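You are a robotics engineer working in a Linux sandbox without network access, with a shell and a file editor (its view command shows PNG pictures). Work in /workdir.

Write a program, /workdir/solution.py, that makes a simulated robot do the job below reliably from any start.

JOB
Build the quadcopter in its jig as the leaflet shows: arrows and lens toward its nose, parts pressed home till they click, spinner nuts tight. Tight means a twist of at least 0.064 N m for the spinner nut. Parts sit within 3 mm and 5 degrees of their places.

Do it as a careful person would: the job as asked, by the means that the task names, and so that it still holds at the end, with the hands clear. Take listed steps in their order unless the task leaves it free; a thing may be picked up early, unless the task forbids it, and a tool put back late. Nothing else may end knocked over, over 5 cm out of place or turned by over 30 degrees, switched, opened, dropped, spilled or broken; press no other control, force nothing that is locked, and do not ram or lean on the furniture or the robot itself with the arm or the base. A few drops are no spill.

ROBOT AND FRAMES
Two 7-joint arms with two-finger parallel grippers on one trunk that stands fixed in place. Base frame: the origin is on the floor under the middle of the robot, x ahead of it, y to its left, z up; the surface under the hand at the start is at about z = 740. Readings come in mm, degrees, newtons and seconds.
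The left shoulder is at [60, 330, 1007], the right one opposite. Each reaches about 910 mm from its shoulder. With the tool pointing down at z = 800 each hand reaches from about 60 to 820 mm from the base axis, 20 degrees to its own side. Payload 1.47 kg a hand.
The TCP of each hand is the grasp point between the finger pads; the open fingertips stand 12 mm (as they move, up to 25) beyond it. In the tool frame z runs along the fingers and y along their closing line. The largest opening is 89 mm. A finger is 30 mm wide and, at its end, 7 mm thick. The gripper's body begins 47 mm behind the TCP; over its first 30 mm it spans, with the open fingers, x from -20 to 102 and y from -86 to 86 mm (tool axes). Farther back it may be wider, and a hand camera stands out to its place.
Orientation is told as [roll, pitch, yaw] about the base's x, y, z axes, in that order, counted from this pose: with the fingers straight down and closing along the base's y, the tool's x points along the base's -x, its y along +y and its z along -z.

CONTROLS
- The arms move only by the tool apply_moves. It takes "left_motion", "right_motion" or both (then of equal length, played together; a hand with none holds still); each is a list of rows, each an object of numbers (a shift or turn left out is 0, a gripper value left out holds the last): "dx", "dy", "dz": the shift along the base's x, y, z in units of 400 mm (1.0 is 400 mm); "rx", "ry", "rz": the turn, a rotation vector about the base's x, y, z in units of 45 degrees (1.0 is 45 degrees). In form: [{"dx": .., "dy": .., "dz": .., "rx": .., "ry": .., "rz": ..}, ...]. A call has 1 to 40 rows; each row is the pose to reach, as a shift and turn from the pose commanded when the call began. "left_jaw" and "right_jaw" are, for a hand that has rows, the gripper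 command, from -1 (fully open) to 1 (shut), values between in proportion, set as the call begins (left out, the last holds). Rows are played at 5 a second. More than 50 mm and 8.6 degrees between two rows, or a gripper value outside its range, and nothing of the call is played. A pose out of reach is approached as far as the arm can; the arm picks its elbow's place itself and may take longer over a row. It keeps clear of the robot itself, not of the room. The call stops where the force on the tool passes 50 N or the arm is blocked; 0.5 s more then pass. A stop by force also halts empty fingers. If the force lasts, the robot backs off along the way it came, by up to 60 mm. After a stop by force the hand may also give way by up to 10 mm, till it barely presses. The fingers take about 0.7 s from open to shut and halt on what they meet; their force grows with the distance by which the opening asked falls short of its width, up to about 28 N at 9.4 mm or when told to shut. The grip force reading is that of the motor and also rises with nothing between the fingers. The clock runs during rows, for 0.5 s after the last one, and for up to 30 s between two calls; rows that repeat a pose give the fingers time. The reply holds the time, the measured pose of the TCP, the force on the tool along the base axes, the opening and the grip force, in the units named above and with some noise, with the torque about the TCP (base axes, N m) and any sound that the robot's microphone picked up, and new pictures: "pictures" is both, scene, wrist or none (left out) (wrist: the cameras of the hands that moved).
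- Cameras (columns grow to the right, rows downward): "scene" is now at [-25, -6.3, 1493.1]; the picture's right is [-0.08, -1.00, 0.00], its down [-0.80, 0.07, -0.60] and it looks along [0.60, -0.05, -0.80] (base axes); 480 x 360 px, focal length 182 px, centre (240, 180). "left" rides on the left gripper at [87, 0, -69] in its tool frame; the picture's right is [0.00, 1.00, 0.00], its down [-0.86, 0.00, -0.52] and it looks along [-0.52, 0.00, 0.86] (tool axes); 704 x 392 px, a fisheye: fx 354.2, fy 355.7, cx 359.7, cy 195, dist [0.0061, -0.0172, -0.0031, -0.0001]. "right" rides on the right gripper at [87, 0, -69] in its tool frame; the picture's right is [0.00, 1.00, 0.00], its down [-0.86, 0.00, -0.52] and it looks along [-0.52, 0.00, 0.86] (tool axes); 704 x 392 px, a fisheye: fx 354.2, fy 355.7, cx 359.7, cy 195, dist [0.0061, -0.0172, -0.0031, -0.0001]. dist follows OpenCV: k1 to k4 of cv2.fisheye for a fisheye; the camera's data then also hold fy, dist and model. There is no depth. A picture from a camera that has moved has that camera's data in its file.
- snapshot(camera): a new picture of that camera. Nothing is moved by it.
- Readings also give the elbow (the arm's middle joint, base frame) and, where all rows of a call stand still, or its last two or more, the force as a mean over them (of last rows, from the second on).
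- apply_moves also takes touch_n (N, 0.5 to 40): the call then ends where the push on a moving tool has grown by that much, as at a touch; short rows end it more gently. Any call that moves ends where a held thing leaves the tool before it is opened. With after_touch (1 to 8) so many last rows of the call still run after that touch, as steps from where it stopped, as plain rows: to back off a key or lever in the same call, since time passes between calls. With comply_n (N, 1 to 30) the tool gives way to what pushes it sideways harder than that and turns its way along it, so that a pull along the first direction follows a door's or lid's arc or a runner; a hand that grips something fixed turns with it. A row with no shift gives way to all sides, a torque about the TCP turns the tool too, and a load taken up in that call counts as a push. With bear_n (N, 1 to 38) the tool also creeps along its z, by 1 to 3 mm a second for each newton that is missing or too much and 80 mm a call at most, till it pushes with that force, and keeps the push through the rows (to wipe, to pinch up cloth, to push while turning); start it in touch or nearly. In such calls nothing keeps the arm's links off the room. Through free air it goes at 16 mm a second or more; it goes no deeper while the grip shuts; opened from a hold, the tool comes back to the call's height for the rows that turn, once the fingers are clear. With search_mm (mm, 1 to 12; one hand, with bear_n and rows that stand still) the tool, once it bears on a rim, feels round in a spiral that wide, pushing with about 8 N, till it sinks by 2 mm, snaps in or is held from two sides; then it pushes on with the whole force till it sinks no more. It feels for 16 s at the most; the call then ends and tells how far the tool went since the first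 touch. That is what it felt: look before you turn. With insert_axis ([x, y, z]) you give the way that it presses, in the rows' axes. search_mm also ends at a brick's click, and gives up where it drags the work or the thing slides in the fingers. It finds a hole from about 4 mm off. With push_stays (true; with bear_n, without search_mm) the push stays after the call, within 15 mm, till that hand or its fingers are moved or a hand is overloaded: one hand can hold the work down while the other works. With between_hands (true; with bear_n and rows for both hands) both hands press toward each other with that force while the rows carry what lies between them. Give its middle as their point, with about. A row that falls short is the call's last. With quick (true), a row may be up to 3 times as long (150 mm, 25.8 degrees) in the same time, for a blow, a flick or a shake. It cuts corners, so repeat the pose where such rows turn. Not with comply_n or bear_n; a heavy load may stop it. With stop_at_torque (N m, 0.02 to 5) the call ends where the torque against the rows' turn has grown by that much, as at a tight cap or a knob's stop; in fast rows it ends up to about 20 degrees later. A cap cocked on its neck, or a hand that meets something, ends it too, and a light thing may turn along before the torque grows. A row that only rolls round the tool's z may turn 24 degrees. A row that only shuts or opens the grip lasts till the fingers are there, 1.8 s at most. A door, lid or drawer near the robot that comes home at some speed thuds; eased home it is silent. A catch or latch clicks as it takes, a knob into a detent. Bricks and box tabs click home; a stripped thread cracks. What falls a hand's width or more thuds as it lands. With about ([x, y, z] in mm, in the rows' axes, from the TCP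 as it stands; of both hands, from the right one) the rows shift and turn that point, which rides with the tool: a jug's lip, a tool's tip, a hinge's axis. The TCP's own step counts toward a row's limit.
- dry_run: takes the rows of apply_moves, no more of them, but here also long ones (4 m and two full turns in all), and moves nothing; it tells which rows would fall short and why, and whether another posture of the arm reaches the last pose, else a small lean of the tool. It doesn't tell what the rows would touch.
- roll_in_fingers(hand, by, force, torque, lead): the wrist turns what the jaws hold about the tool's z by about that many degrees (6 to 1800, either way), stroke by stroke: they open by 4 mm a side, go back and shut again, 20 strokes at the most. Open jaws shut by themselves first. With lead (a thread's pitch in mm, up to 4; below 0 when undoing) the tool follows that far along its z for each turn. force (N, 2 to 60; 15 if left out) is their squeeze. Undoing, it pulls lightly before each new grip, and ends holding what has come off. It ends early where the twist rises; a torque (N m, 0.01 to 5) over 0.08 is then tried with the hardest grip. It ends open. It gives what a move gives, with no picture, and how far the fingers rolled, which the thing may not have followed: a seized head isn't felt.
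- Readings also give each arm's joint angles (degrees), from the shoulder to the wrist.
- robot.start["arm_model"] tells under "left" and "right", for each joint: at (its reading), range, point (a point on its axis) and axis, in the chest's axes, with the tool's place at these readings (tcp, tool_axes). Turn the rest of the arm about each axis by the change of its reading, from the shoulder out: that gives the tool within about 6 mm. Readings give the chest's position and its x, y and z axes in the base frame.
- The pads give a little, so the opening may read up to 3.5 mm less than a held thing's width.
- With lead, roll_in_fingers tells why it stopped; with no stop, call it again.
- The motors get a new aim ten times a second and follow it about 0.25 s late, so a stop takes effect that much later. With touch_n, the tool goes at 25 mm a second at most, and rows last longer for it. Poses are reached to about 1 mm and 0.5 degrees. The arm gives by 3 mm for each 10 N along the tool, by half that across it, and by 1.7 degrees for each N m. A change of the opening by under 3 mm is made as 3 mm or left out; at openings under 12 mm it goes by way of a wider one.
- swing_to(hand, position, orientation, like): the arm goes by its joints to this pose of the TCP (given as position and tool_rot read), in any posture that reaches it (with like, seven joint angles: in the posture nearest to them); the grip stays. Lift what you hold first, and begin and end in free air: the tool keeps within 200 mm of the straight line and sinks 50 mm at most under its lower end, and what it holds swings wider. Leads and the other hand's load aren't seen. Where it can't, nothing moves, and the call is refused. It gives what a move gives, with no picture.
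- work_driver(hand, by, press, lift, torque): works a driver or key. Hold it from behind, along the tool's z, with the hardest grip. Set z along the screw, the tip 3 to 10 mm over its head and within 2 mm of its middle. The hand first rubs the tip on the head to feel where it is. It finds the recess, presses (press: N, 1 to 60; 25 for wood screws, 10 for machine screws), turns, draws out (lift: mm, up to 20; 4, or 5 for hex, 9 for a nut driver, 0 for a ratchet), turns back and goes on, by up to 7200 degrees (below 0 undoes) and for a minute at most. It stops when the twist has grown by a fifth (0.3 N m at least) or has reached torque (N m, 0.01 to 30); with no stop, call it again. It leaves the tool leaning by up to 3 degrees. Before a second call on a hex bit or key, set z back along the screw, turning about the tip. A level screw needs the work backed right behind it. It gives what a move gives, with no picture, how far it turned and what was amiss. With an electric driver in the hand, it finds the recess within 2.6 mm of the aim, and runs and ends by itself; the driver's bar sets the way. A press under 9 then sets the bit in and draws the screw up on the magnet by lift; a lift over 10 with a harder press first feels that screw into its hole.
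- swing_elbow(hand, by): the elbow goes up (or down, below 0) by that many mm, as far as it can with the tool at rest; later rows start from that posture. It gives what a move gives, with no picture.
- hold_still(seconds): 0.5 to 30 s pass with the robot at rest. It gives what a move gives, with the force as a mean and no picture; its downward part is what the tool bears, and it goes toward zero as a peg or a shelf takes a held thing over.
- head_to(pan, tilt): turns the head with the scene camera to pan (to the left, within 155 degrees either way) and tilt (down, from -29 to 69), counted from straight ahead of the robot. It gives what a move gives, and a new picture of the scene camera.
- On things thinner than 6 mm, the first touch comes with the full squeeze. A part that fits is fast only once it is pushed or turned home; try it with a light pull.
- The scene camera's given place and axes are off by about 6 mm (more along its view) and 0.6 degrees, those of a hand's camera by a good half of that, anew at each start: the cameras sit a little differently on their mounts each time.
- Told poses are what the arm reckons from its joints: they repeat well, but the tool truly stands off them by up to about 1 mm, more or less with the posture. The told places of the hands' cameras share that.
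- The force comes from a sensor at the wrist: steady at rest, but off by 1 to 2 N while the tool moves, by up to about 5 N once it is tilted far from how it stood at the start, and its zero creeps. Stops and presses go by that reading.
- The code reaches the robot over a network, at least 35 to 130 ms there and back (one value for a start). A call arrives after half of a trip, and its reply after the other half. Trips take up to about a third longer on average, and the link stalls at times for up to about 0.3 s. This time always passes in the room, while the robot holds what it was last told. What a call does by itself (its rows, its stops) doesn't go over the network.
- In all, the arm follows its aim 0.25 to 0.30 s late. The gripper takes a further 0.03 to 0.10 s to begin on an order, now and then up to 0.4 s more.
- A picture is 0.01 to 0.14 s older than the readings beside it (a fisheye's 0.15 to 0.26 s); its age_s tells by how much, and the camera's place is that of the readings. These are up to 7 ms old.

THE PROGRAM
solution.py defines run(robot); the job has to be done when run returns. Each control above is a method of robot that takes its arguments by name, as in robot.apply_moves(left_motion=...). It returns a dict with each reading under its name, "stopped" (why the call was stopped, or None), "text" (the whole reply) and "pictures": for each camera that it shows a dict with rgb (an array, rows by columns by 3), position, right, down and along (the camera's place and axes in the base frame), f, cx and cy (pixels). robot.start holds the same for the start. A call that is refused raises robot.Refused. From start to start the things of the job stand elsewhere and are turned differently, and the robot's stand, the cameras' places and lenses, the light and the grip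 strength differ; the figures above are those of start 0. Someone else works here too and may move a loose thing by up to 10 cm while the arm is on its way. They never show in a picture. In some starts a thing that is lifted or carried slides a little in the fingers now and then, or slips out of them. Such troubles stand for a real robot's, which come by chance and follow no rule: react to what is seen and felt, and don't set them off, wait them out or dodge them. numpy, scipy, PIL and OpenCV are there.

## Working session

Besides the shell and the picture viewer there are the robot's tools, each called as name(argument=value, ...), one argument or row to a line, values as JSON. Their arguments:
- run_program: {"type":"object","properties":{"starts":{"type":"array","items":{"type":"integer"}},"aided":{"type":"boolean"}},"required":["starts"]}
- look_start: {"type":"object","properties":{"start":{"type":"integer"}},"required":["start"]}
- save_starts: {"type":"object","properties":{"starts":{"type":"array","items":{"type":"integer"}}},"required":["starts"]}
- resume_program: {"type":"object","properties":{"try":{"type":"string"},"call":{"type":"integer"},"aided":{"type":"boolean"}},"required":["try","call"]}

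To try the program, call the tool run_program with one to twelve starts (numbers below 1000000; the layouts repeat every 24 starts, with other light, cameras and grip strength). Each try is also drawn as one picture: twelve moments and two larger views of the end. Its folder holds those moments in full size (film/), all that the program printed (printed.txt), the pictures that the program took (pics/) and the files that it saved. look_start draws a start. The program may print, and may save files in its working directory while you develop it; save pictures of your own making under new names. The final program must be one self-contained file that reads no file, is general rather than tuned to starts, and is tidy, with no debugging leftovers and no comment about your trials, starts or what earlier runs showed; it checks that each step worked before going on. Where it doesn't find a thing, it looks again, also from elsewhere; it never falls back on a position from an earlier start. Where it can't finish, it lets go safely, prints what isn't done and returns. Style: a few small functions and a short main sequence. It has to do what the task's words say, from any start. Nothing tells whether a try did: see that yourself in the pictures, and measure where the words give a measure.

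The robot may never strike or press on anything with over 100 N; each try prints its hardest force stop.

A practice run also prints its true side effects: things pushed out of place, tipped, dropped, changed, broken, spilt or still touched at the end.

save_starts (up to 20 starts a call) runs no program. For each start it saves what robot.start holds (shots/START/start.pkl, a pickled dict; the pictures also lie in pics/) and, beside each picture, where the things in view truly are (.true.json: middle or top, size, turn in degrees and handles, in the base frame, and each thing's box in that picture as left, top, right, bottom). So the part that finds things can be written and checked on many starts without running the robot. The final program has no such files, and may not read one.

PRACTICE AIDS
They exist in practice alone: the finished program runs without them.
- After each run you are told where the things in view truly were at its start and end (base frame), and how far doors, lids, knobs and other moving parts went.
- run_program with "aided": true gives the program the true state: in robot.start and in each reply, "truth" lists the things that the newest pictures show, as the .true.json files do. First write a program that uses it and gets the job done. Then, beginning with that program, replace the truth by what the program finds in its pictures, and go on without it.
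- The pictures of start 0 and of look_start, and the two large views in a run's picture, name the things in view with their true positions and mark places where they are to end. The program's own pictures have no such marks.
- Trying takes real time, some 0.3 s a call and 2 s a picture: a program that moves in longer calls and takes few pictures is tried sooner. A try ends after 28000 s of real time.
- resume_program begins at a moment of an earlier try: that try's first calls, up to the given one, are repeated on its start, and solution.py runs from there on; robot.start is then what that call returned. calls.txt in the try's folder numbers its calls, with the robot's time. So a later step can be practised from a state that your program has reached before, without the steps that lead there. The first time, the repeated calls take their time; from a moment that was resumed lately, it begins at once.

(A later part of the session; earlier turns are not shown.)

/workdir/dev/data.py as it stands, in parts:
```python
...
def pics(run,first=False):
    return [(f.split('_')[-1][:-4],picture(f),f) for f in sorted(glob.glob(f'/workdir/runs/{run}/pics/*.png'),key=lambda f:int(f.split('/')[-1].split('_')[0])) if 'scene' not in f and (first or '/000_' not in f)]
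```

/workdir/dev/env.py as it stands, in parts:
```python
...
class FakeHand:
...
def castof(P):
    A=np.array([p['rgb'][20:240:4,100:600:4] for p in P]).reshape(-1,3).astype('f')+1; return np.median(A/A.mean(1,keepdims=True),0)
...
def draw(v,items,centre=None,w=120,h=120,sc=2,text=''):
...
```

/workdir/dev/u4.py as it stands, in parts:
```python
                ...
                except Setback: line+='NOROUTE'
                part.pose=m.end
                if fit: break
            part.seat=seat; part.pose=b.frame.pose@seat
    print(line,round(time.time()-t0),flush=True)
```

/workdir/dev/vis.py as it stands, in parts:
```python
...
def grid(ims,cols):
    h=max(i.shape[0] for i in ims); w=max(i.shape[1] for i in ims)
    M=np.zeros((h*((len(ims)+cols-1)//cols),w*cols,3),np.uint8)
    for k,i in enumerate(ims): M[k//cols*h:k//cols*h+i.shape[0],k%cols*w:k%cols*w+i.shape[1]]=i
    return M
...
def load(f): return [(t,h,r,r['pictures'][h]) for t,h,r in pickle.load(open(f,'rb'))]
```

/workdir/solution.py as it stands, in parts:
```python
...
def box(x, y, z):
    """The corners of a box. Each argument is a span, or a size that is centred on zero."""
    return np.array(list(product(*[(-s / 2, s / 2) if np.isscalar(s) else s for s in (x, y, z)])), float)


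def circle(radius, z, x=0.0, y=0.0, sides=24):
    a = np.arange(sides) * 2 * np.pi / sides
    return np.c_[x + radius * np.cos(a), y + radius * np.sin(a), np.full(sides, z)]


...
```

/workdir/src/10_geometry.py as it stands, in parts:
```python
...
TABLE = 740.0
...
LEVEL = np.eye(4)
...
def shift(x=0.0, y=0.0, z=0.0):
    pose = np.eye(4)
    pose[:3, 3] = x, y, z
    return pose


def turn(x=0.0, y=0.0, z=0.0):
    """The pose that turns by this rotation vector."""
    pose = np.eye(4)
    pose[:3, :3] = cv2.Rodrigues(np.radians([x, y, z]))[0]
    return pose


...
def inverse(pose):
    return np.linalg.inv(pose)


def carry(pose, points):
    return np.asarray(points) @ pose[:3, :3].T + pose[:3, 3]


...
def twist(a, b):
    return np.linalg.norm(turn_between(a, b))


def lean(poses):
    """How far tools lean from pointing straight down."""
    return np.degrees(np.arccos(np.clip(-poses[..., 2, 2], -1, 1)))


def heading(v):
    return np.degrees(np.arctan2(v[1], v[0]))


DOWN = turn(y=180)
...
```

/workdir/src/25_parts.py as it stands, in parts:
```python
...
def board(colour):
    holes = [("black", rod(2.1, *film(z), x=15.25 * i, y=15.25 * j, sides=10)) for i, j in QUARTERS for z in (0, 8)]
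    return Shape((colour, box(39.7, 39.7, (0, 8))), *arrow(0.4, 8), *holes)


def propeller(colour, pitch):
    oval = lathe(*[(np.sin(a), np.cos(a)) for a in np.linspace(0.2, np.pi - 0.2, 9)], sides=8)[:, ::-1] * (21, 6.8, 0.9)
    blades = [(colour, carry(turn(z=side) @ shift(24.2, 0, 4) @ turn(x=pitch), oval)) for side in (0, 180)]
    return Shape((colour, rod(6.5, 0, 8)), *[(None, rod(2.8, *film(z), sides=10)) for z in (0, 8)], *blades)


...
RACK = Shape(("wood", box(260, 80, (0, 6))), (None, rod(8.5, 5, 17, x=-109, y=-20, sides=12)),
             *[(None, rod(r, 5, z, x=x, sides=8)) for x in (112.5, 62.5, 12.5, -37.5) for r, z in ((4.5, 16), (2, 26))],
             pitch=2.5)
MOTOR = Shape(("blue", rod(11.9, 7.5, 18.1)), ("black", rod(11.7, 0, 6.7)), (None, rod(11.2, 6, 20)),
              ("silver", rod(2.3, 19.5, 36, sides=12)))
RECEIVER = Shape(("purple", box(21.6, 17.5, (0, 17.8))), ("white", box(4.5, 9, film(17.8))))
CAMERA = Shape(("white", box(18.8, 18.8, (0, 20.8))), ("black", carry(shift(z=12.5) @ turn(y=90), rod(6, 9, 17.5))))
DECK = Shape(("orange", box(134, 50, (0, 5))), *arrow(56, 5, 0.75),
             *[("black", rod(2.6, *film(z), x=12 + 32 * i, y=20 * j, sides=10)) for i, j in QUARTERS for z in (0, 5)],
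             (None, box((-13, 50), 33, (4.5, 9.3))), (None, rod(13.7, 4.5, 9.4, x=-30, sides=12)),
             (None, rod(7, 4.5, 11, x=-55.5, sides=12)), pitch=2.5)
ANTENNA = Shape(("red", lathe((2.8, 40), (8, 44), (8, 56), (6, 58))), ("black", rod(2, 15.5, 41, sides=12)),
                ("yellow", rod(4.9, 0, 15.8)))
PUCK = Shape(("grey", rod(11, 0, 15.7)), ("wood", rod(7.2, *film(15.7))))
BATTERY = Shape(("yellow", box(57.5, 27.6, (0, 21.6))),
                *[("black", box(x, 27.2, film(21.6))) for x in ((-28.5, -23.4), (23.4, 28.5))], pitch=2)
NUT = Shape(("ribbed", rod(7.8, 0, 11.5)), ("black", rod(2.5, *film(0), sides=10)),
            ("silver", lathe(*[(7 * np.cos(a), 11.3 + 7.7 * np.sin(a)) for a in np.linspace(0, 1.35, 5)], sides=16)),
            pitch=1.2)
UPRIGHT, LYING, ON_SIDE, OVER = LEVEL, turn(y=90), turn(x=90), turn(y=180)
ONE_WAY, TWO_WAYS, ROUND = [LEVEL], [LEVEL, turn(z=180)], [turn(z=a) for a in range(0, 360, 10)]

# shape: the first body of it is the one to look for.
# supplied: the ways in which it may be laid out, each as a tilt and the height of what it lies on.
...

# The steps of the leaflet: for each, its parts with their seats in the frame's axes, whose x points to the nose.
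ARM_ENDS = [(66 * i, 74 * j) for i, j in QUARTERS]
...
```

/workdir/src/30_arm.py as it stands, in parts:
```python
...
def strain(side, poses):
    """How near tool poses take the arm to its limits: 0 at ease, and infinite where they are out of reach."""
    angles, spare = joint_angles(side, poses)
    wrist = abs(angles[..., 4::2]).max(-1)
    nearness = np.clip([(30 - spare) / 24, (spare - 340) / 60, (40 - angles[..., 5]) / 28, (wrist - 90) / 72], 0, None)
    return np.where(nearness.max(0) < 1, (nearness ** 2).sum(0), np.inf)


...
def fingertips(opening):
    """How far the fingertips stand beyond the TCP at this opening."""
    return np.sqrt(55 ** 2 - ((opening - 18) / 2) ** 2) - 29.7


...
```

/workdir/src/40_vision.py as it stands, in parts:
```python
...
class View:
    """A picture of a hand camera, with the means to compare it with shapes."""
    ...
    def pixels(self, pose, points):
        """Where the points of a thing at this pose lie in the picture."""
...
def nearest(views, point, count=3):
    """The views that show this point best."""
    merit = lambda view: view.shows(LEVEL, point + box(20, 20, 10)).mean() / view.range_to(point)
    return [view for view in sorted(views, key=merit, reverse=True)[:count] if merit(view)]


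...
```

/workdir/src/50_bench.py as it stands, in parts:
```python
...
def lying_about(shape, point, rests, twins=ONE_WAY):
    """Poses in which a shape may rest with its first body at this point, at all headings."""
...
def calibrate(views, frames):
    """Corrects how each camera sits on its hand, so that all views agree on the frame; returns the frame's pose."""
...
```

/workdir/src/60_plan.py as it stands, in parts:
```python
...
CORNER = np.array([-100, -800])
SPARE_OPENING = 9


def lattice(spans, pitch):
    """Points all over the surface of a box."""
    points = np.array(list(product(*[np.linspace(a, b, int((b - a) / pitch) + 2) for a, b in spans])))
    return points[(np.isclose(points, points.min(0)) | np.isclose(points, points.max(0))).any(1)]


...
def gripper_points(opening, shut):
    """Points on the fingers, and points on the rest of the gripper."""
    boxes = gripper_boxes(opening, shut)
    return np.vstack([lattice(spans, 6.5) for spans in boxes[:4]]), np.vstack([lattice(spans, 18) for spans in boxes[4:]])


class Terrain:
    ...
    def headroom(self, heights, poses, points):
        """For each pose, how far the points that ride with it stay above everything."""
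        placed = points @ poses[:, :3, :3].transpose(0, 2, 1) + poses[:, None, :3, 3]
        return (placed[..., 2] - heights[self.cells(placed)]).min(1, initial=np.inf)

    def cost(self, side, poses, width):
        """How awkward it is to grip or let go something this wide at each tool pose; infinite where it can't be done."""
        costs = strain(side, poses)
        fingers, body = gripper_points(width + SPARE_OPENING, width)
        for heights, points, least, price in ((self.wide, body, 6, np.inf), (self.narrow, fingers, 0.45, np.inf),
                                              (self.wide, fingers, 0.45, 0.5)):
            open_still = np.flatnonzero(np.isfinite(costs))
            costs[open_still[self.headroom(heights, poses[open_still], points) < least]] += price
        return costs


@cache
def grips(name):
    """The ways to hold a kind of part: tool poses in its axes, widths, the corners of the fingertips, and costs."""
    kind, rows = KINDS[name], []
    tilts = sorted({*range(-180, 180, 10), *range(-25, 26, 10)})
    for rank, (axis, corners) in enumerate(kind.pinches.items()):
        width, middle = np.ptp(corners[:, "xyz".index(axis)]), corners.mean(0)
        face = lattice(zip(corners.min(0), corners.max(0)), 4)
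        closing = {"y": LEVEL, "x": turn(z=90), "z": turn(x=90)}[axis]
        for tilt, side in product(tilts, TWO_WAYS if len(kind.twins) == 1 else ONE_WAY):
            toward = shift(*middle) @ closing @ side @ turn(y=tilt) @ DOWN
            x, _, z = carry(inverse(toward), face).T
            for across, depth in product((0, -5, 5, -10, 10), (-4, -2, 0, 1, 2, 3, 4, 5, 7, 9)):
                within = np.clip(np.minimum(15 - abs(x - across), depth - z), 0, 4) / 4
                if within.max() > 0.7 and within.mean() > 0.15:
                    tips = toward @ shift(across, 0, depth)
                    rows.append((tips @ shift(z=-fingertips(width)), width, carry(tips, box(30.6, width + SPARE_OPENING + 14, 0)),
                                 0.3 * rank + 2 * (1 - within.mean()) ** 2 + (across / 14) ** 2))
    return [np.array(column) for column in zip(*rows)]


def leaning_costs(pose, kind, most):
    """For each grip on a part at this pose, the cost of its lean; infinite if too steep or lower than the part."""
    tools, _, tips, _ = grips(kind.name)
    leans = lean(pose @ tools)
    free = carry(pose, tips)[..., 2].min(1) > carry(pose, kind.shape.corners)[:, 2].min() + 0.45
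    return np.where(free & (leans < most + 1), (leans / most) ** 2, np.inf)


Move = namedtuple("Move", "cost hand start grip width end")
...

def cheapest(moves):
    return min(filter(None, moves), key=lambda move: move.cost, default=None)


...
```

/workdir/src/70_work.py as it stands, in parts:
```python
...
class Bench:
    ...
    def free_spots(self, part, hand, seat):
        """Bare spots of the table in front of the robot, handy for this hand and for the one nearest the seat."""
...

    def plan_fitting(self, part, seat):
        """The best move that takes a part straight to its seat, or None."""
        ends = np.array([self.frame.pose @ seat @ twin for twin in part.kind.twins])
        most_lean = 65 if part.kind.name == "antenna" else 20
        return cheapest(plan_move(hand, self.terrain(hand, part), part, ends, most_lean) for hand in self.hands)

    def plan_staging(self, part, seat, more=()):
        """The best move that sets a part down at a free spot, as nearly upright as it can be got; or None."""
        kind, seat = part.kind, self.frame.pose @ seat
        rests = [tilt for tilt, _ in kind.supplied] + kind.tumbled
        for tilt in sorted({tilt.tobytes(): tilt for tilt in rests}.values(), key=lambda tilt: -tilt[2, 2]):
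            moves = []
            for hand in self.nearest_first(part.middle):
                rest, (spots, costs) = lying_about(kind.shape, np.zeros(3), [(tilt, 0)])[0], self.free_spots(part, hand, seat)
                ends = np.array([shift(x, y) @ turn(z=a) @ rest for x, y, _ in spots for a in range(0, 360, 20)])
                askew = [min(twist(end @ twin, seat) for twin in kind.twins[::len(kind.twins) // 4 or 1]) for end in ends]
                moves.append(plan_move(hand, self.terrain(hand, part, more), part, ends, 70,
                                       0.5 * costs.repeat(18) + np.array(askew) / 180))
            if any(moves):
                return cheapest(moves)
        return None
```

View /workdir/start0/pics/000_scene.png

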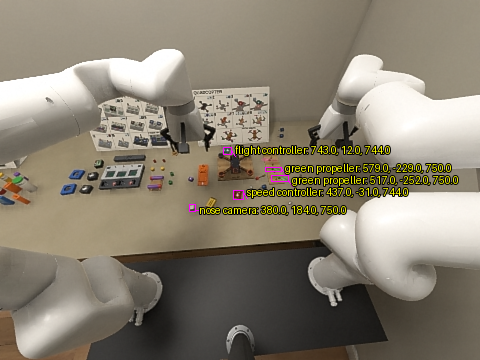

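```bash
cd /workdir && cat dev/xlib.py dev/x1.py dev/x2.py dev/x3.py dev/x4.py; ls runs; ls runs/013_start1; cat runs/013_start1/calls.txt | tail -30
```

```text
import pickle, time
np.set_printoptions(precision=2,suppress=True,linewidth=200)
LOG=[]
def overhead(x,y,z,yaw=0,tilt=31):
    return shift(x,y,TABLE+z)@turn(z=yaw)@turn(y=-tilt)@OUTWARD@shift(-86.7,0,68.8)
def show(h,tag):
    ex=[l for l in h.text.split('\n') if not l.startswith(('left','right','clock','chest','head','stopped'))]
    print(tag,h.pose[:3,3].round(1),orientation_of(h.pose).round(1),'F',h.force,'M',h.moment,'w',h.opening,(h.stopped or '')[:150],ex or '',h.text.split('\n')[0][7:12])
def snap(h,tag=''):
    r=h.robot.snapshot(camera=h.side); LOG.append((tag,h.side,h.pose,h.opening,r['pictures'][h.side],r.get('truth'))); return r.get('truth')
def truth(h,name,near,tag=''):
    T=[t for t in snap(h,tag or name) if name in t['name']]
    if not T: print('no truth',name); return None
    t=min(T,key=lambda t:np.linalg.norm(np.array(t['centre'][:2])-near[:2])); print('   truth',t['name'],t['centre'],t['yaw'],t['tilt']); return t
def trav(h,goal,height=930,**k):
    h.move(raised(h.aim,max(0,height-h.aim[2,3])))
    try: h.unwind(raised(goal,max(0,height-goal[2,3])))
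    except h.robot.Refused as e: print('refused',e); h.travel(goal)
    h.move(goal,**k)
def top(x,z,yaw,lean,w):
    return shift(x,0,z)@turn(z=yaw)@turn(y=-lean)@OUTWARD@shift(z=-fingertips(w))
def best(h,poses):
    c=[]
    for k,P in enumerate(poses):
        if all(reaches(h.side,p) for p in P): c.append((max(abs(joint_angles(h.side,p)[0][6]) for p in P),k))
    return min(c)[1]
def pick(h,T,w):
    trav(h,T@shift(z=-60),opening=w+12,rest=2); snap(h,'pre'); h.move(T@shift(z=-15)); h.settle(T@shift(z=-4)); h.feel(T,force=5); h.grip(0); show(h,'gripped'); snap(h,'grip'); h.move(raised(h.aim,30),pace=15)
def press(h,f,rows=8,**k):
    h.play([h.aim]*rows,bear_n=f,**k); show(h,f'press {f} {k}')
def trav(h,goal,height=900,**k):
    def above(p):
        p=raised(p,max(0,height-p[2,3])); v=unit((p[:3,3]-SHOULDERS[h.side])*[1,1,0])
        return shift(*-v*max(0,12-joint_angles(h.side,p)[1]))@p
    h.move(raised(h.aim,25),above(h.aim))
    try: h.unwind(above(goal))
    except h.robot.Refused as e: print('refused',e); h.travel(goal)
    h.move(goal,**k)
def retry(f,h):
    for k in range(3):
        try: return f()
        except Setback as e: print(e); h.grip(60)
NOMINAL=shift(86.7,0,-68.8)@turn(y=-31.14)
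def gaze(side,point,dist,roll,leans=(10,20,30,40,0)):
    for L in leans:
        T=from_polar(side,heading(point-SHOULDERS[side]),0,0,0,-L,roll)
        T=shift(*(point-carry(T@NOMINAL,[0,0,dist])))@T
        if reaches(side,T) and reaches(side,raised(T,40)): return T
def look(h,tag):
    h.play([h.aim]*2,pictures='wrist')
    r=h.reply; LOG.append((tag,h.side,h.pose,h.opening,r['pictures'][h.side],r.get('truth'))); return r.get('truth') or []
def run(robot):
    L,R=Hand(robot,'left'),Hand(robot,'right'); J=shift(664.7,-30.4,740)@turn(z=180)
    trav(R,overhead(520,-330,330))
    h=L
    for name,near,seat,w,tz,gx,yaws in (('flight',(412,143),shift(0,0,39),40,1,0,(0,180)),('receiver',(593,260),shift(-50,0,28),18,8,-4,(0,180)),('nose cam',(740,131),shift(50,0,28),19,9,4,(0,180)),('deck',(616,140),shift(-12,0,53.5),50,-1,0,(0,180))):
        for attempt in range(3):
            try:
              trav(h,overhead(near[0],near[1]+20,260),rest=2); t=truth(h,name,np.array(near))
              if t is None: t=dict(centre=[615.7,139.6,0],yaw=-90)
              P=shift(*t['centre'][:2],750 if name=='deck' else 740)@turn(z=t['yaw']-90)
              if 'cam' in name: P=P@shift(-4)
              for lean in (0,8,15,-8,-15,25,-25):
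                  G=[top(gx,tz+15.5*np.sin(np.radians(abs(lean))),y,lean,w) for y in yaws]
                  try: g=G[best(h,[(P@g,J@seat@g) for g in G])]; break
                  except ValueError: pass
              else: print('none'); continue
              print('==',name,lean)
              pick(h,P@g,w); Q=J@seat@g
              trav(h,raised(Q,35),rest=2); snap(h,'hover'); h.settle(raised(Q,16 if name in('flight','deck') else 9)); h.feel(raised(Q,-2)); show(h,'touch'); print('   want',Q[:3,3])
              for f in (8,14,20):
                  press(h,f,comply_n=2,insert_axis=[0,0,-1])
              h.grip(w+8); show(h,'open'); h.move(raised(h.aim,60),rest=2); show(h,'up'); truth(h,name,Q[:2,3])
              break
            except Setback as e: print(e); h.grip(89)
    pickle.dump(LOG,open('log.pkl','wb'))
def run(robot):
    L,R=Hand(robot,'left'),Hand(robot,'right'); J=shift(664.7,-30.4,740)@turn(z=180)
    h=R
    if robot.start['clock']>400:
        for k in range(6):
            r=robot.roll_in_fingers(hand='right',by=360,force=15,torque=0.07,lead=1.0); h.note(r); show(h,'roll'); truth(h,'nut',np.array((599,-104)))
        pickle.dump(LOG,open('log.pkl','wb')); return
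    trav(L,overhead(520,330,330))
    def prop(near,dest,w=7):
        trav(h,overhead(near[0],near[1],260),rest=2); t=truth(h,'pink',np.array(near))
        P=shift(*t['centre'][:2],t['centre'][2]-4)@turn(z=t['yaw'])
        G=[top(0,0.8,y,0,13) for y in (0,180)]; g=G[best(h,[(P@g,) for g in G])]
        pick(h,P@g,w); D=[dest@turn(z=y)@g for y in (0,180)]; return D[best(h,[(d,) for d in D])]
    def a():
        Q=prop((710,-235),shift(420,-330,740)@turn(z=90)); trav(h,raised(Q,5)); h.feel(raised(Q,-2)); h.grip(25)
    def b():
        Q=prop((710,-235),J@shift(66,74,48)@turn(z=138))
        trav(h,raised(Q,35),rest=2); snap(h,'hover'); h.settle(raised(Q,19)); h.feel(raised(Q,-2)); show(h,'touch'); print('   want',Q[:3,3])
        for f in (6,10,14,18,22):
            press(h,f,comply_n=2,insert_axis=[0,0,-1])
            if 'snap' in h.text: break
        press(h,1,comply_n=1,insert_axis=[0,0,-1])
        h.grip(21); show(h,'open'); h.move(raised(h.aim,60),rest=2); show(h,'up'); truth(h,'pink',Q[:2,3])
    retry(b,h)
    def c():
        trav(h,overhead(400,-220,260,tilt=10),rest=2); t=truth(h,'nut',np.array((380,-220)))
        g=top(0,3,0,0,16); pick(h,shift(*t['centre'][:2],740)@turn(z=60)@g,16)
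        Q=J@shift(66,74,56)@turn(z=180)@g
        trav(h,raised(Q,30),rest=2); snap(h,'hover'); h.settle(raised(Q,11)); h.feel(raised(Q,-2)); show(h,'touch'); print('   want',Q[:3,3])
    retry(c,h)
    pickle.dump(LOG,open('log.pkl','wb'))
def run(robot):
    h=Hand(robot,'right')
    h.note(robot.hold_still(seconds=1)); show(h,'zero')
    h.grip(0); h.note(robot.hold_still(seconds=1)); show(h,'grip'); print(h.text)
    for k in range(24):
        h.play([h.aim@turn(z=2)]*3); t=[t for t in snap(h) if 'nut' in t['name'] and t['centre'][2]>790] if k%3==2 else None
        print(k,round(orientation_of(h.pose)[2],1),h.moment,h.force,h.opening,t and (t[0]['yaw'],t[0]['centre']),'heard' in h.text and h.text.split('heard')[1][:20])
def run(robot):
    H={s:Hand(robot,s) for s in ('left','right')}; T={}; rng=np.random.default_rng(int(robot.start['left_position'][0]*10))
    def park(h): trav(h,gaze(h.side,np.array([480,SHOULDERS[h.side][1],740]),380,0,(31,)))
    for h in H.values(): h.unwind(gaze(h.side,np.array([480,SHOULDERS[h.side][1],740]),380,0,(31,)))
    for h in H.values():
        sg=1 if h.side=='left' else -1
        for x,y in ((480,330),(770,330),(770,70),(480,70)):
            h.unwind(gaze(h.side,np.array([x,y*sg,740]),380,0,(31,)))
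            for t in look(h,'survey'): T[t['name'],tuple(t['centre'])]=t
        park(h)
    d=[t for t in T.values() if 'deck' in t['name']][0]; jig=np.array([d['centre'][0]+49,d['centre'][1]-170,768]); print('jig',jig,len(T))
    for h in H.values():
        for roll in (-80,80):
            P=gaze(h.side,jig,210,roll)
            if P is None: print('no gaze',h.side,roll); continue
            trav(h,P,rest=1); look(h,'jig')
        for t in T.values():
            c=np.array(t['centre'])
            if (c[1]>jig[1]+30)!=(h.side=='left') or c[1]<jig[1]-440: continue
            if ('motor' in t['name'] or 'prop' in t['name']) and rng.random()<0.5: continue
            far=c[0]>jig[0]+60 or c[1]<jig[1]-380
            P=gaze(h.side,c,215,rng.uniform(-25,25) if far else rng.uniform(-120,120),(30,40) if far else (0,10,20,30))
            if P is None: continue
            try:
                trav(h,P,rest=1,opening=35)
                for u in look(h,(t['name'],t['centre'])):
                    if (u['name'],tuple(u['centre'])) not in T: print('new',u['name'],u['centre'])
            except Setback as e: print(e)
        park(h)
    pickle.dump((LOG,list(T.values()),jig),open('log.pkl','wb'))
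002_start1
004_start1
005_start1
006_start1
007_start1
008_start1
009_start0
009_start1
009_start2
009_start3
010_start1
011_start1
012_start1
013_start1
014_start1
015_start1
016_start0
016_start1
016_start10
016_start11
016_start2
016_start3
016_start4
016_start5
016_start6
016_start7
016_start8
016_start9
calls.txt
film
film.png
log.pkl
pics
printed.txt
solution.py
266 381.2 s apply_moves
267 383.4 s apply_moves
268 385.6 s apply_moves
269 387.8 s apply_moves
270 389.2 s apply_moves
271 390.7 s apply_moves
272 390.8 s snapshot
273 391.8 s apply_moves
274 393.9 s swing_to
275 395.1 s apply_moves
276 395.2 s snapshot
277 396.3 s apply_moves
278 398.4 s swing_to
279 399.8 s apply_moves
280 399.9 s snapshot
281 401.0 s apply_moves
282 402.2 s apply_moves
283 403.2 s apply_moves
284 404.2 s apply_moves
285 405.2 s apply_moves
286 406.4 s apply_moves
287 408.1 s apply_moves
288 408.1 s snapshot
289 409.4 s apply_moves
290 410.6 s apply_moves
291 412.8 s swing_to
292 414.2 s apply_moves
293 414.3 s snapshot
294 415.7 s apply_moves
295 417.6 s apply_moves
```

```bash
cd /workdir && python - <<'E'
import json
T=json.load(open('shots/1/pics/000_scene.true.json'))
for t in T['things']: print(json.dumps(t)[:400])
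print([k for k in T])
E
ls v; ls shots/1/pics; ls pics
```

```text
{"name": "green propeller", "centre": [579.0, -243.0, 753.0], "size": [89.0, 13.0, 8.0], "yaw": -102.0, "tilt": 89, "foot_top_z": [746.0, 759.0], "box": [268, 171, 287, 174]}
{"name": "pink propeller", "centre": [686.0, -240.0, 750.0], "size": [89.0, 13.0, 8.0], "yaw": -105.0, "tilt": 180, "foot_top_z": [746.0, 754.0], "box": [264, 155, 281, 158]}
{"name": "green propeller", "centre": [632.0, -215.0, 750.0], "size": [89.0, 13.0, 8.0], "yaw": -91.0, "tilt": 0, "foot_top_z": [746.0, 754.0], "box": [260, 164, 279, 167]}
{"name": "pink propeller", "centre": [710.0, -235.0, 760.0], "size": [89.0, 13.0, 8.0], "yaw": -85.0, "tilt": 0, "foot_top_z": [756.0, 764.0], "box": [262, 151, 279, 154]}
{"name": "speed controller", "centre": [691.0, 248.0, 744.0], "size": [40.0, 40.0, 8.0], "yaw": -160.0, "tilt": 0, "foot_top_z": [740.0, 748.0], "box": [168, 159, 179, 168]}
{"name": "brushless motor", "centre": [452.0, -98.0, 752.0], "size": [24.0, 24.0, 36.0], "yaw": 166.0, "tilt": 90, "foot_top_z": [738.0, 766.0], "box": [246, 195, 254, 201]}
{"name": "spinner nut", "centre": [479.0, -322.0, 748.0], "size": [16.0, 16.0, 19.0], "yaw": -116.0, "tilt": 90, "foot_top_z": [740.0, 756.0]}
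{"name": "brushless motor", "centre": [768.0, -407.0, 752.0], "size": [24.0, 24.0, 36.0], "yaw": -64.0, "tilt": 90, "foot_top_z": [738.0, 766.0]}
{"name": "spinner nut", "centre": [487.0, -185.0, 748.0], "size": [16.0, 16.0, 19.0], "yaw": -100.0, "tilt": 90, "foot_top_z": [740.0, 756.0]}
{"name": "brushless motor", "centre": [766.0, -157.0, 752.0], "size": [24.0, 24.0, 36.0], "yaw": -141.0, "tilt": 90, "foot_top_z": [738.0, 766.0]}
{"name": "spinner nut", "centre": [787.0, -335.0, 748.0], "size": [16.0, 16.0, 19.0], "yaw": -20.0, "tilt": 90, "foot_top_z": [740.0, 756.0]}
{"name": "brushless motor", "centre": [705.0, -390.0, 752.0], "size": [24.0, 24.0, 36.0], "yaw": 1.0, "tilt": 90, "foot_top_z": [738.0, 766.0]}
{"name": "spinner nut", "centre": [751.0, -283.0, 748.0], "size": [16.0, 16.0, 19.0], "yaw": -80.0, "tilt": 90, "foot_top_z": [738.0, 757.0]}
{"name": "flight controller", "centre": [412.0, 143.0, 744.0], "size": [40.0, 40.0, 8.0], "yaw": 38.0, "tilt": 0, "foot_top_z": [740.0, 748.0], "box": [186, 206, 200, 219]}
{"name": "nose camera", "centre": [740.0, 131.0, 750.0], "size": [19.0, 27.0, 21.0], "yaw": -131.0, "tilt": 0, "foot_top_z": [740.0, 761.0]}
{"name": "radio receiver", "centre": [593.0, 260.0, 749.0], "size": [18.0, 22.0, 18.0], "yaw": -70.0, "tilt": 0, "foot_top_z": [740.0, 758.0]}
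['time_s', 'things']
a.png
b.png
scene0.png
scene1.png
000_left.json
000_left.png
000_left.true.json
000_right.json
000_right.png
000_right.true.json
000_scene.json
000_scene.png
000_scene.true.json
```

```bash
cd /workdir && cat dev/data.py dev/vis.py; cat runs/012_start1/printed.txt | tail -40; cat > dev/u5.py <<'E'
exec(open('/workdir/dev/env.py').read())
# close views of the rack with overlay of pegs
ims=[]
for n in map(int,sys.argv[1:]):
    P=pics(f'016_start{n}'); H={s:FakeHand(s) for s in('left','right')}
    for s,h in H.items(): h.cast=castof([p for t,p,f in P if t==s]).astype('f')
    V=[View(H[s],p,89) for s,p,f in P]
    fr,rk,sky,parts=pickle.load(open(f'dev/world_{n}.pkl','rb'))
    calibrate(V,{h:fr for h in H.values()})
    rk=fr@shift(-4,205)
    for v in nearest(V,rk[:3,3],2):
        im=draw(v,[(KINDS[k].shape,p) for k,p in parts if 'prop' in k],rk[:3,3],w=300,h=200,sc=2,text=str(n))
        u,vv=v.pixels(LEVEL,rk[:3,3])
        for x in (112.5,62.5,12.5,-37.5):
            for z in (16,26):
                q=(v.pixels(rk,np.array([x,0,z]))-(u,vv))*2+(300,200); cv2.circle(im,tuple(q.round().astype(int)),2,(0,0,255),-1)
        ims.append(im)
cv2.imwrite('v/a.png',grid(ims,2))
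E
rm -f v/a.png; python dev/u5.py 1 0 3
```

```text
import json,glob,cv2,numpy as np,pickle
def picture(png):
    p=json.load(open(png[:-4]+'.json')); p={k:(np.array(v) if isinstance(v,list) else v) for k,v in p.items()}
    p['rgb']=np.ascontiguousarray(cv2.imread(png)[...,::-1]); return p
def pics(run,first=False):
    return [(f.split('_')[-1][:-4],picture(f),f) for f in sorted(glob.glob(f'/workdir/runs/{run}/pics/*.png'),key=lambda f:int(f.split('/')[-1].split('_')[0])) if 'scene' not in f and (first or '/000_' not in f)]
import numpy as np,cv2,pickle
def proj(p,X):
    X=np.asarray(X,float)-p['position']; x=X@p['right']; y=X@p['down']; z=X@p['along']
    r=np.hypot(x,y)+1e-12; t=np.arctan2(r,z); k=p['dist']; t2=t*t
    td=t*(1+t2*(k[0]+t2*(k[1]+t2*(k[2]+t2*k[3]))))
    return np.stack([p['cx']+p['f']*td*x/r,p['cy']+p['fy']*td*y/r],-1)
def crop(p,X,w,h,sc):
    u,v=proj(p,X); M=np.array([[sc,0,sc*(w/2-u)],[0,sc,sc*(h/2-v)]])
    return cv2.warpAffine(np.ascontiguousarray(p['rgb'][...,::-1]),M,(int(w*sc),int(h*sc)),flags=cv2.INTER_CUBIC)
def grid(ims,cols):
    h=max(i.shape[0] for i in ims); w=max(i.shape[1] for i in ims)
    M=np.zeros((h*((len(ims)+cols-1)//cols),w*cols,3),np.uint8)
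    for k,i in enumerate(ims): M[k//cols*h:k//cols*h+i.shape[0],k%cols*w:k%cols*w+i.shape[1]]=i
    return M
def lab(im,t): cv2.putText(im,t,(4,14),0,0.5,(0,255,255),1); return im
def load(f): return [(t,h,r,r['pictures'][h]) for t,h,r in pickle.load(open(f,'rb'))]
   truth pink propeller [710.0, -235.0, 760.0] -85.0 0
gripped [ 710.2 -234.8  782.4] [  0.1   0.1 -85.1] F [-0.9 -0.2 -0.1] M [ 0.04 -0.13  0.02] w 12.9   359.4
   truth pink propeller [686.0, -240.0, 750.0] -105.0 180
gripped [ 686.3 -240.   772.9] [  -0.2   -0.2 -104.9] F [-0.6  0.1  2.2] M [ 0.01 -0.13  0.01] w 12.9   387.7
touch [ 598.8 -104.3  815.1] [  0.   -0.  138.3] F [-0.8  0.   0.6] M [ 0.02 -0.14  0.02] w 12.9 stopped in row 11 (right hand): the force on the tool changed by as much as was asked; the commanded pose now lies on the row's line, as far along as   402.6
   want [ 598.7  -104.4   814.04]
press 6 {'comply_n': 2, 'insert_axis': [0, 0, -1]} [ 599.2 -104.1  815. ] [ -0.3   0.1 138.3] F [-1.7  0.   5.8] M [ 0.03 -0.1   0.02] w 12.9   404.8
press 10 {'comply_n': 2, 'insert_axis': [0, 0, -1]} [ 599.2 -104.1  815. ] [ -0.4   0.2 138.3] F [-2.4 -0.9 10. ] M [ 0.01 -0.08  0.02] w 12.9   407.0
press 14 {'comply_n': 2, 'insert_axis': [0, 0, -1]} [ 599.2 -104.1  814.9] [ -0.7   0.3 138.3] F [-2.1 -0.4 13.5] M [ 0.03 -0.09  0.01] w 12.9   409.2
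press 18 {'comply_n': 2, 'insert_axis': [0, 0, -1]} [ 599.3 -104.   814.9] [ -0.8   0.4 138.3] F [-2.7 -1.3 17.7] M [ 0.02 -0.08  0.02] w 12.9   411.5
press 22 {'comply_n': 2, 'insert_axis': [0, 0, -1]} [ 599.4 -104.2  812.7] [ -1.    0.5 138.3] F [-2.9 -0.7 21. ] M [-0.02 -0.1   0.01] w 12.9   413.7
press 1 {'comply_n': 1, 'insert_axis': [0, 0, -1]} [ 598.1 -104.6  812.5] [ -0.5   0.3 137.8] F [-1.  -0.4  2.9] M [ 0.04 -0.15  0.01] w 12.9   415.9
open [ 597.3 -104.9  812.2] [ -0.5   0.3 137.8] F [-0.8 -0.1  0.3] M [ 0.02 -0.11  0.02] w 20.7   417.3
up [ 597.7 -105.   872.6] [ -0.6   0.3 137.8] F [-0.8 -0.1  0. ] M [ 0.02 -0.11  0.01] w 20.7   418.7
   truth pink propeller [598.0, -104.0, 792.0] 138.0 180
   truth spinner nut [380.0, -220.0, 750.0] 119.0 0
gripped [ 379.4 -220.   768.5] [   0.1   -0.  -119.9] F [-0.6 -0.2  0.3] M [ 0.04 -0.08  0.01] w 15.1   436.1
touch [ 598.7 -104.4  827.8] [  0.    0.2 180. ] F [-0.7 -0.3  0.7] M [ 0.04 -0.15  0.03] w 15.1 stopped in row 6 (right hand): the force on the tool changed by as much as was asked; the commanded pose now lies on the row's line, as far along as t  448.5
   want [ 598.7  -104.4   824.29]
```

View /workdir/v/a.png

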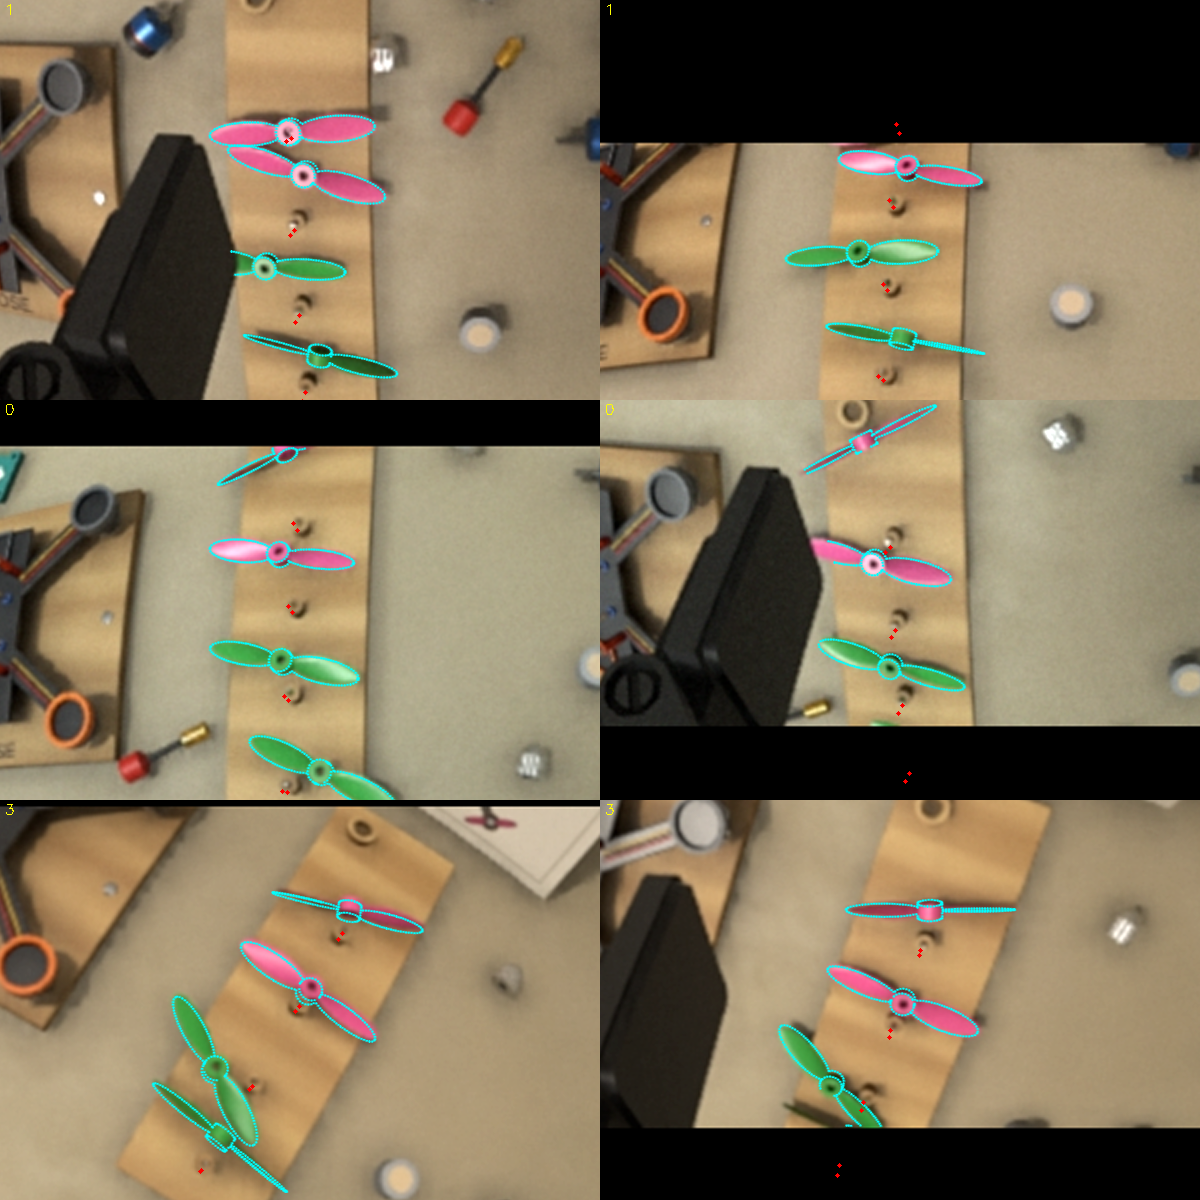

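```bash
cd /workdir && python - <<'E'
import re
p='src/25_parts.py'; s=open(p).read()
a=s.index('# shape: the first body'); b=s.index('# The steps of the leaflet')
s=s[:a]+'''# shape: the first body of it is the one to look for. twins: the turns that leave it the same.
# pinches: the ways to grip it, each as the closing axis and the box between the pads.
# entry: how far above its seat it meets the seat's rim or pins. clicks: whether a catch holds it there.
# supplied: the ways in which it may be laid out, each as a tilt and the height of what it lies on.
# tumbled: other tilts in which it may come to rest. rocking: tilts and heights from which it falls upright.
Kind = namedtuple("Kind", "name shape twins pinches entry clicks supplied tumbled rocking",
                  defaults=(True, [(UPRIGHT, 0)], [OVER, LYING, ON_SIDE], []))
BOARD_PINCHES = [("y", box(30, 39.7, (1, 7))), ("x", box(39.7, 30, (1, 7)))]
PROPELLER_PINCHES = [("y", box(0, 13, (1, 7))), ("z", box(7, 7, (0, 8))), ("y", box((22, 26), 13, (2.3, 5.7)))]
ON_RACK = [(UPRIGHT, 6), (UPRIGHT, 16), (ON_SIDE, 6), (UPRIGHT, 0)]
ROCKING = [(turn(y=a), 0) for a in (14, -14, 22, -22)]
TOPPLING = [(turn(x=a), 12) for a in (40, -40)]
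KINDS = {kind.name: kind for kind in (
    Kind("motor", MOTOR, ROUND, [("y", box(0, 24, (1, 18))), ("z", box(2, 2, (0, 36)))], 6,
         supplied=[(LYING, 0)], tumbled=[UPRIGHT], rocking=ROCKING),
    Kind("speed controller", board("red"), ONE_WAY, BOARD_PINCHES, 19.5, clicks=False),
    Kind("flight controller", board("teal"), ONE_WAY, BOARD_PINCHES, 11.5),
    Kind("receiver", RECEIVER, TWO_WAYS,
         [("y", box(18, 17.5, (2, 16))), ("x", box(21.6, 14, (2, 16))), ("z", box(18, 14, (0, 17.8)))], 5),
    Kind("camera", CAMERA, ONE_WAY,
         [("y", box(16, 18.8, (2, 19))), ("z", box(16, 16, (0, 20.8))), ("x", box((-9.4, 17.5), 6, (9.5, 15.5)))], 5,
         tumbled=[OVER, turn(y=-90), ON_SIDE, turn(x=-90)]),
    Kind("deck", DECK, ONE_WAY, [("y", box(30, 50, (0.5, 4.5)))], 7.5, supplied=[(UPRIGHT, 10)], tumbled=[UPRIGHT]),
    Kind("antenna", ANTENNA, ROUND, [("y", box(0, 16, (44, 56))), ("z", box(4, 4, (0, 58)))], 6,
         supplied=[(turn(y=86), 0)], tumbled=[]),
    Kind("puck", PUCK, ROUND, [("y", box(0, 22, (2, 14))), ("z", box(14, 14, (0, 15.7)))], 4.4,
         tumbled=[OVER, LYING], rocking=ROCKING),
    Kind("battery", BATTERY, TWO_WAYS,
         [("y", box(40, 27.6, (2, 20))), ("x", box(57.5, 22, (2, 20))), ("z", box(40, 22, (0, 21.6)))], 4.3,
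         tumbled=[OVER, ON_SIDE]),
    *[Kind(f"{colour} propeller", propeller(colour, pitch), TWO_WAYS, PROPELLER_PINCHES, 16, clicks=False,
           supplied=ON_RACK, tumbled=[ON_SIDE], rocking=TOPPLING) for colour, pitch in (("pink", -15), ("green", 15))],
    Kind("nut", NUT, ROUND, [("y", box(0, 15.6, (1, 11))), ("z", box(2, 2, (0, 19)))], 8, clicks=False,
         supplied=[(LYING, 0)], tumbled=[UPRIGHT], rocking=ROCKING),
)}

'''+s[b:]
s=s.replace("for x in (112.5, 62.5, 12.5, -37.5) for r, z in ((4.5, 16), (2, 26))","for x in (109, 59, 9, -41) for r, z in ((4.5, 16), (2, 24))")
open(p,'w').write(s)

p='src/60_plan.py'; s=open(p).read()
s=s.replace("SPARE_OPENING = 9\n","LEAST_PLAY, USUAL_PLAY = 5, 10\n")
a=s.index('    def cost(self'); b=s.index('def cheapest')
s=s[:a]+'''    def cost(self, side, poses, width):
        """How awkward it is to grip or let go something this wide at each tool pose; infinite where it can't be done."""
        costs = strain(side, poses)
        (tight, body), (fingers, _) = (gripper_points(width + play, width + 3) for play in (LEAST_PLAY, USUAL_PLAY))
        for heights, points, least, price in ((self.wide, body, 6, np.inf), (self.narrow, tight, 0.45, np.inf),
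                                              (self.narrow, fingers, 0.45, 0.5), (self.wide, fingers, 0.45, 0.4)):
            open_still = np.flatnonzero(np.isfinite(costs))
            costs[open_still[self.headroom(heights, poses[open_still], points) < least]] += price
        return costs

    def opening(self, pose, width):
        """How wide to open the fingers at this pose, round something this wide."""
        fingers = gripper_points(width + USUAL_PLAY, width + 3)[0]
        return width + (USUAL_PLAY if self.headroom(self.narrow, pose[None], fingers)[0] > 0 else LEAST_PLAY)


Grips = namedtuple("Grips", "tools widths tips costs central")


@cache
def grips(name):
    """The ways to hold a kind of part: tool poses in its axes, the corners of the fingertips, and how poor each is."""
    kind, rows = KINDS[name], []
    tilts = sorted({*range(-180, 180, 10), *range(-25, 26, 10)})
    for rank, (axis, corners) in enumerate(kind.pinches):
        width, middle = np.ptp(corners[:, "xyz".index(axis)]), corners.mean(0)
        face = lattice(zip(corners.min(0), corners.max(0)), 4)
        closing = {"y": LEVEL, "x": turn(z=90), "z": turn(x=90)}[axis]
        for tilt, side in product(tilts, ONE_WAY if kind.twins is ROUND else TWO_WAYS):
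            toward = shift(*middle) @ closing @ side @ turn(y=tilt) @ DOWN
            x, _, z = carry(inverse(toward), face).T
            for across, depth in product((0, -5, 5, -8, 8, -11, 11), (-4, -2, 0, 1, 2, 3, 4, 5, 7, 9)):
                within = np.clip(np.minimum(15 - abs(x - across), depth - z), 0, 4) / 4
                if within.max() > 0.7 and within.mean() > 0.15:
                    tips = toward @ shift(across, 0, depth)
                    rows.append((tips @ shift(z=-fingertips(width)), width, carry(tips, box(30.6, width + LEAST_PLAY + 14, 0)),
                                 0.3 * rank + 2 * (1 - within.mean()) ** 2 + (across / 14) ** 2, abs(middle[0]) < 10))
    return Grips(*map(np.array, zip(*rows)))


def leaning_costs(pose, choice, most):
    """For each of the grips on a part at this pose, the cost of its lean; infinite if too steep or too low."""
    leans = lean(pose @ choice.tools)
    return np.where((carry(pose, choice.tips)[..., 2].min(1) > TABLE + 0.45) & (leans < most + 1), (leans / most) ** 2, np.inf)


Move = namedtuple("Move", "cost hand start grip width end")


def plan_move(hand, terrain, part, ends, most_leans, extra=0.0, central=False):
    """The best way for a hand to take a part to one of these poses, which all have the same tilt; or None."""
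    tools, widths, _, costs, _ = choice = grips(part.kind.name)
    starts = np.array([part.pose @ twin for twin in part.kind.twins])
    costs = costs + np.where(choice.central >= central, leaning_costs(ends[0], choice, most_leans[1]), np.inf)
    costs = costs + [leaning_costs(start, choice, most_leans[0]) for start in starts]
    which, grip = np.nonzero(np.isfinite(costs))
    costs = costs[which, grip] + strain(hand.side, starts[which] @ tools[grip])
    order = np.argsort(costs)[:np.isfinite(costs).sum()]
    tried, moves = set(), []
    for batch in np.array_split(order, len(order) // 250 + 1):
        for width in set(widths[grip[batch]]):
            some = batch[widths[grip[batch]] == width]
            costs[some] += terrain.cost(hand.side, starts[which[some]] @ tools[grip[some]], width)
        for k in batch[np.argsort(costs[batch])]:
            if np.isfinite(costs[k]) and grip[k] not in tried and len(moves) < 12:
                tried.add(grip[k])
                there = terrain.cost(hand.side, ends @ tools[grip[k]], widths[grip[k]]) + extra
                if np.isfinite(there.min()):
                    moves.append(Move(costs[k] + there.min(), hand, starts[which[k]], tools[grip[k]], widths[grip[k]],
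                                      ends[there.argmin()]))
        if moves or len(tried) > 400:
            break
    return cheapest(moves)


'''+s[b:]
open(p,'w').write(s)

p='src/70_work.py'; s=open(p).read()
a=s.index('    def plan_fitting')
s=s[:a]+'''    def plan_fitting(self, part, seat):
        """The best move that takes a part straight to its seat, or None."""
        ends = np.array([self.frame.pose @ seat @ twin for twin in part.kind.twins])
        leans = (50, 65 if part.kind.name == "antenna" else 20)
        return cheapest(plan_move(hand, self.terrain(hand, part), part, ends, leans, central=True) for hand in self.hands)

    def plan_staging(self, part, seat, more=()):
        """The best move that sets a part down at a free spot, as nearly upright as it can be got; or None."""
        kind, seat = part.kind, self.frame.pose @ seat
        tilts = sorted([kind.supplied[0][0], *kind.tumbled], key=lambda tilt: -tilt[2, 2])
        choices = [(hand, self.terrain(hand, part, more), *self.free_spots(part, hand, seat)) for hand in self.hands]
        for way in ((tilts[0], 0), *kind.rocking, *[(tilt, 0) for tilt in tilts[1:]]):
            rest, moves = lying_about(kind.shape, np.zeros(3), [way])[0], []
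            for hand, terrain, spots, costs in choices:
                ends = np.array([shift(x, y) @ turn(z=a) @ rest for x, y, _ in spots for a in range(0, 360, 20)])
                askew = [min(twist(end @ twin, seat) for twin in kind.twins[::len(kind.twins) // 4 or 1]) for end in ends]
                moves.append(plan_move(hand, terrain, part, ends, (65, 70), 0.5 * costs.repeat(18) + np.array(askew) / 180))
            if any(moves):
                return cheapest(moves)
        return None
'''
open(p,'w').write(s)
p='dev/u4.py'; s=open(p).read()
s=s.replace("part.pose=m.end\n","part.pose=m.end\n                if 0.7<m.end[2,2]<0.999: part.pose=shift(*m.end[:2,3],TABLE)@turn(z=heading(m.end[:3,0]))\n")
open(p,'w').write(s)
p='dev/u5.py'; s=open(p).read()
s=s.replace("(112.5,62.5,12.5,-37.5)","(109,59,9,-41)").replace("(16,26)","(16,24)").replace("w=300,h=200,sc=2","w=150,h=100,sc=4").replace("*2+(300,200)","*4+(300,200)")
open(p,'w').write(s)
E
rm -f v/a.png; python dev/u5.py 0 3 & python dev/u4.py 1 3; wait
```

```text
1: mot:r30>60w24c3.5/0,r5>5w24c1.2 mot:r30>60w24c3.9/0,l0>0w24c0.5 mot:r20>68w24c3.3/22,l5>5w24c2.0 mot:r10>68w24c3.1/22,l0>0w24c0.5 spe:l5>5w40c1.3 fli:l5>5w40c2.0 rec:l5>5w18c0.8/0,r5>5w18c2.3 cam:l5>5w19c1.2 dec:l5>5w50c0.7 ant:r26>60w16c2.1 puc:r0>0w22c1.1 bat:r0>0w28c1.0 pin:r0>0w13c1.1 gre:r1>50w8c3.2/40,r5>5w13c1.8 gre:r1>0w13c1.6 pin:r5>5w13c2.3/0,l5>5w13c2.3 nut:r10>68w16c4.5/22,r5>5w16c0.9 nut:r60>16w16c4.0/14,r5>5w16c0.8 nut:r10>66w16c4.3/14,l0>0w16c0.7 nut:r10>0w16c1.5/90,l10>68w16c3.0/22,l5>5w16c1.4 14
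3: mot:r20>68w24c6.9/22,r0>0w24c0.6 mot:r30>60w24c3.4/0,l0>0w24c0.5 mot:r30>60w24c4.0/0,l0>0w24c0.5 mot:r61>30w24c4.1/0,l5>5w24c1.1 spe:l5>5w40c2.4 fli:l15>15w40c2.7/0,l5>5w40c1.4 rec:l5>5w18c1.3 cam:l0>0w19c1.0 dec:l0>0w50c0.6 ant:r26>60w16c1.6 puc:l5>5w22c1.2 bat:l5>5w28c1.6 pin:NONE[678. -83. 752.] gre:NONE[528. -85. 752.] pin:l1>0w13c1.7/0,l5>5w13c1.6 gre:l2>0w13c1.8 nut:NONE[514. 106. 748.] nut:NONE[727. 134. 748.] nut:r10>58w16c2.7/22,l0>0w16c0.7 nut:r20>0w19c1.7/90,l10>66w16c3.2/14,l5>5w16c0.7 10
```

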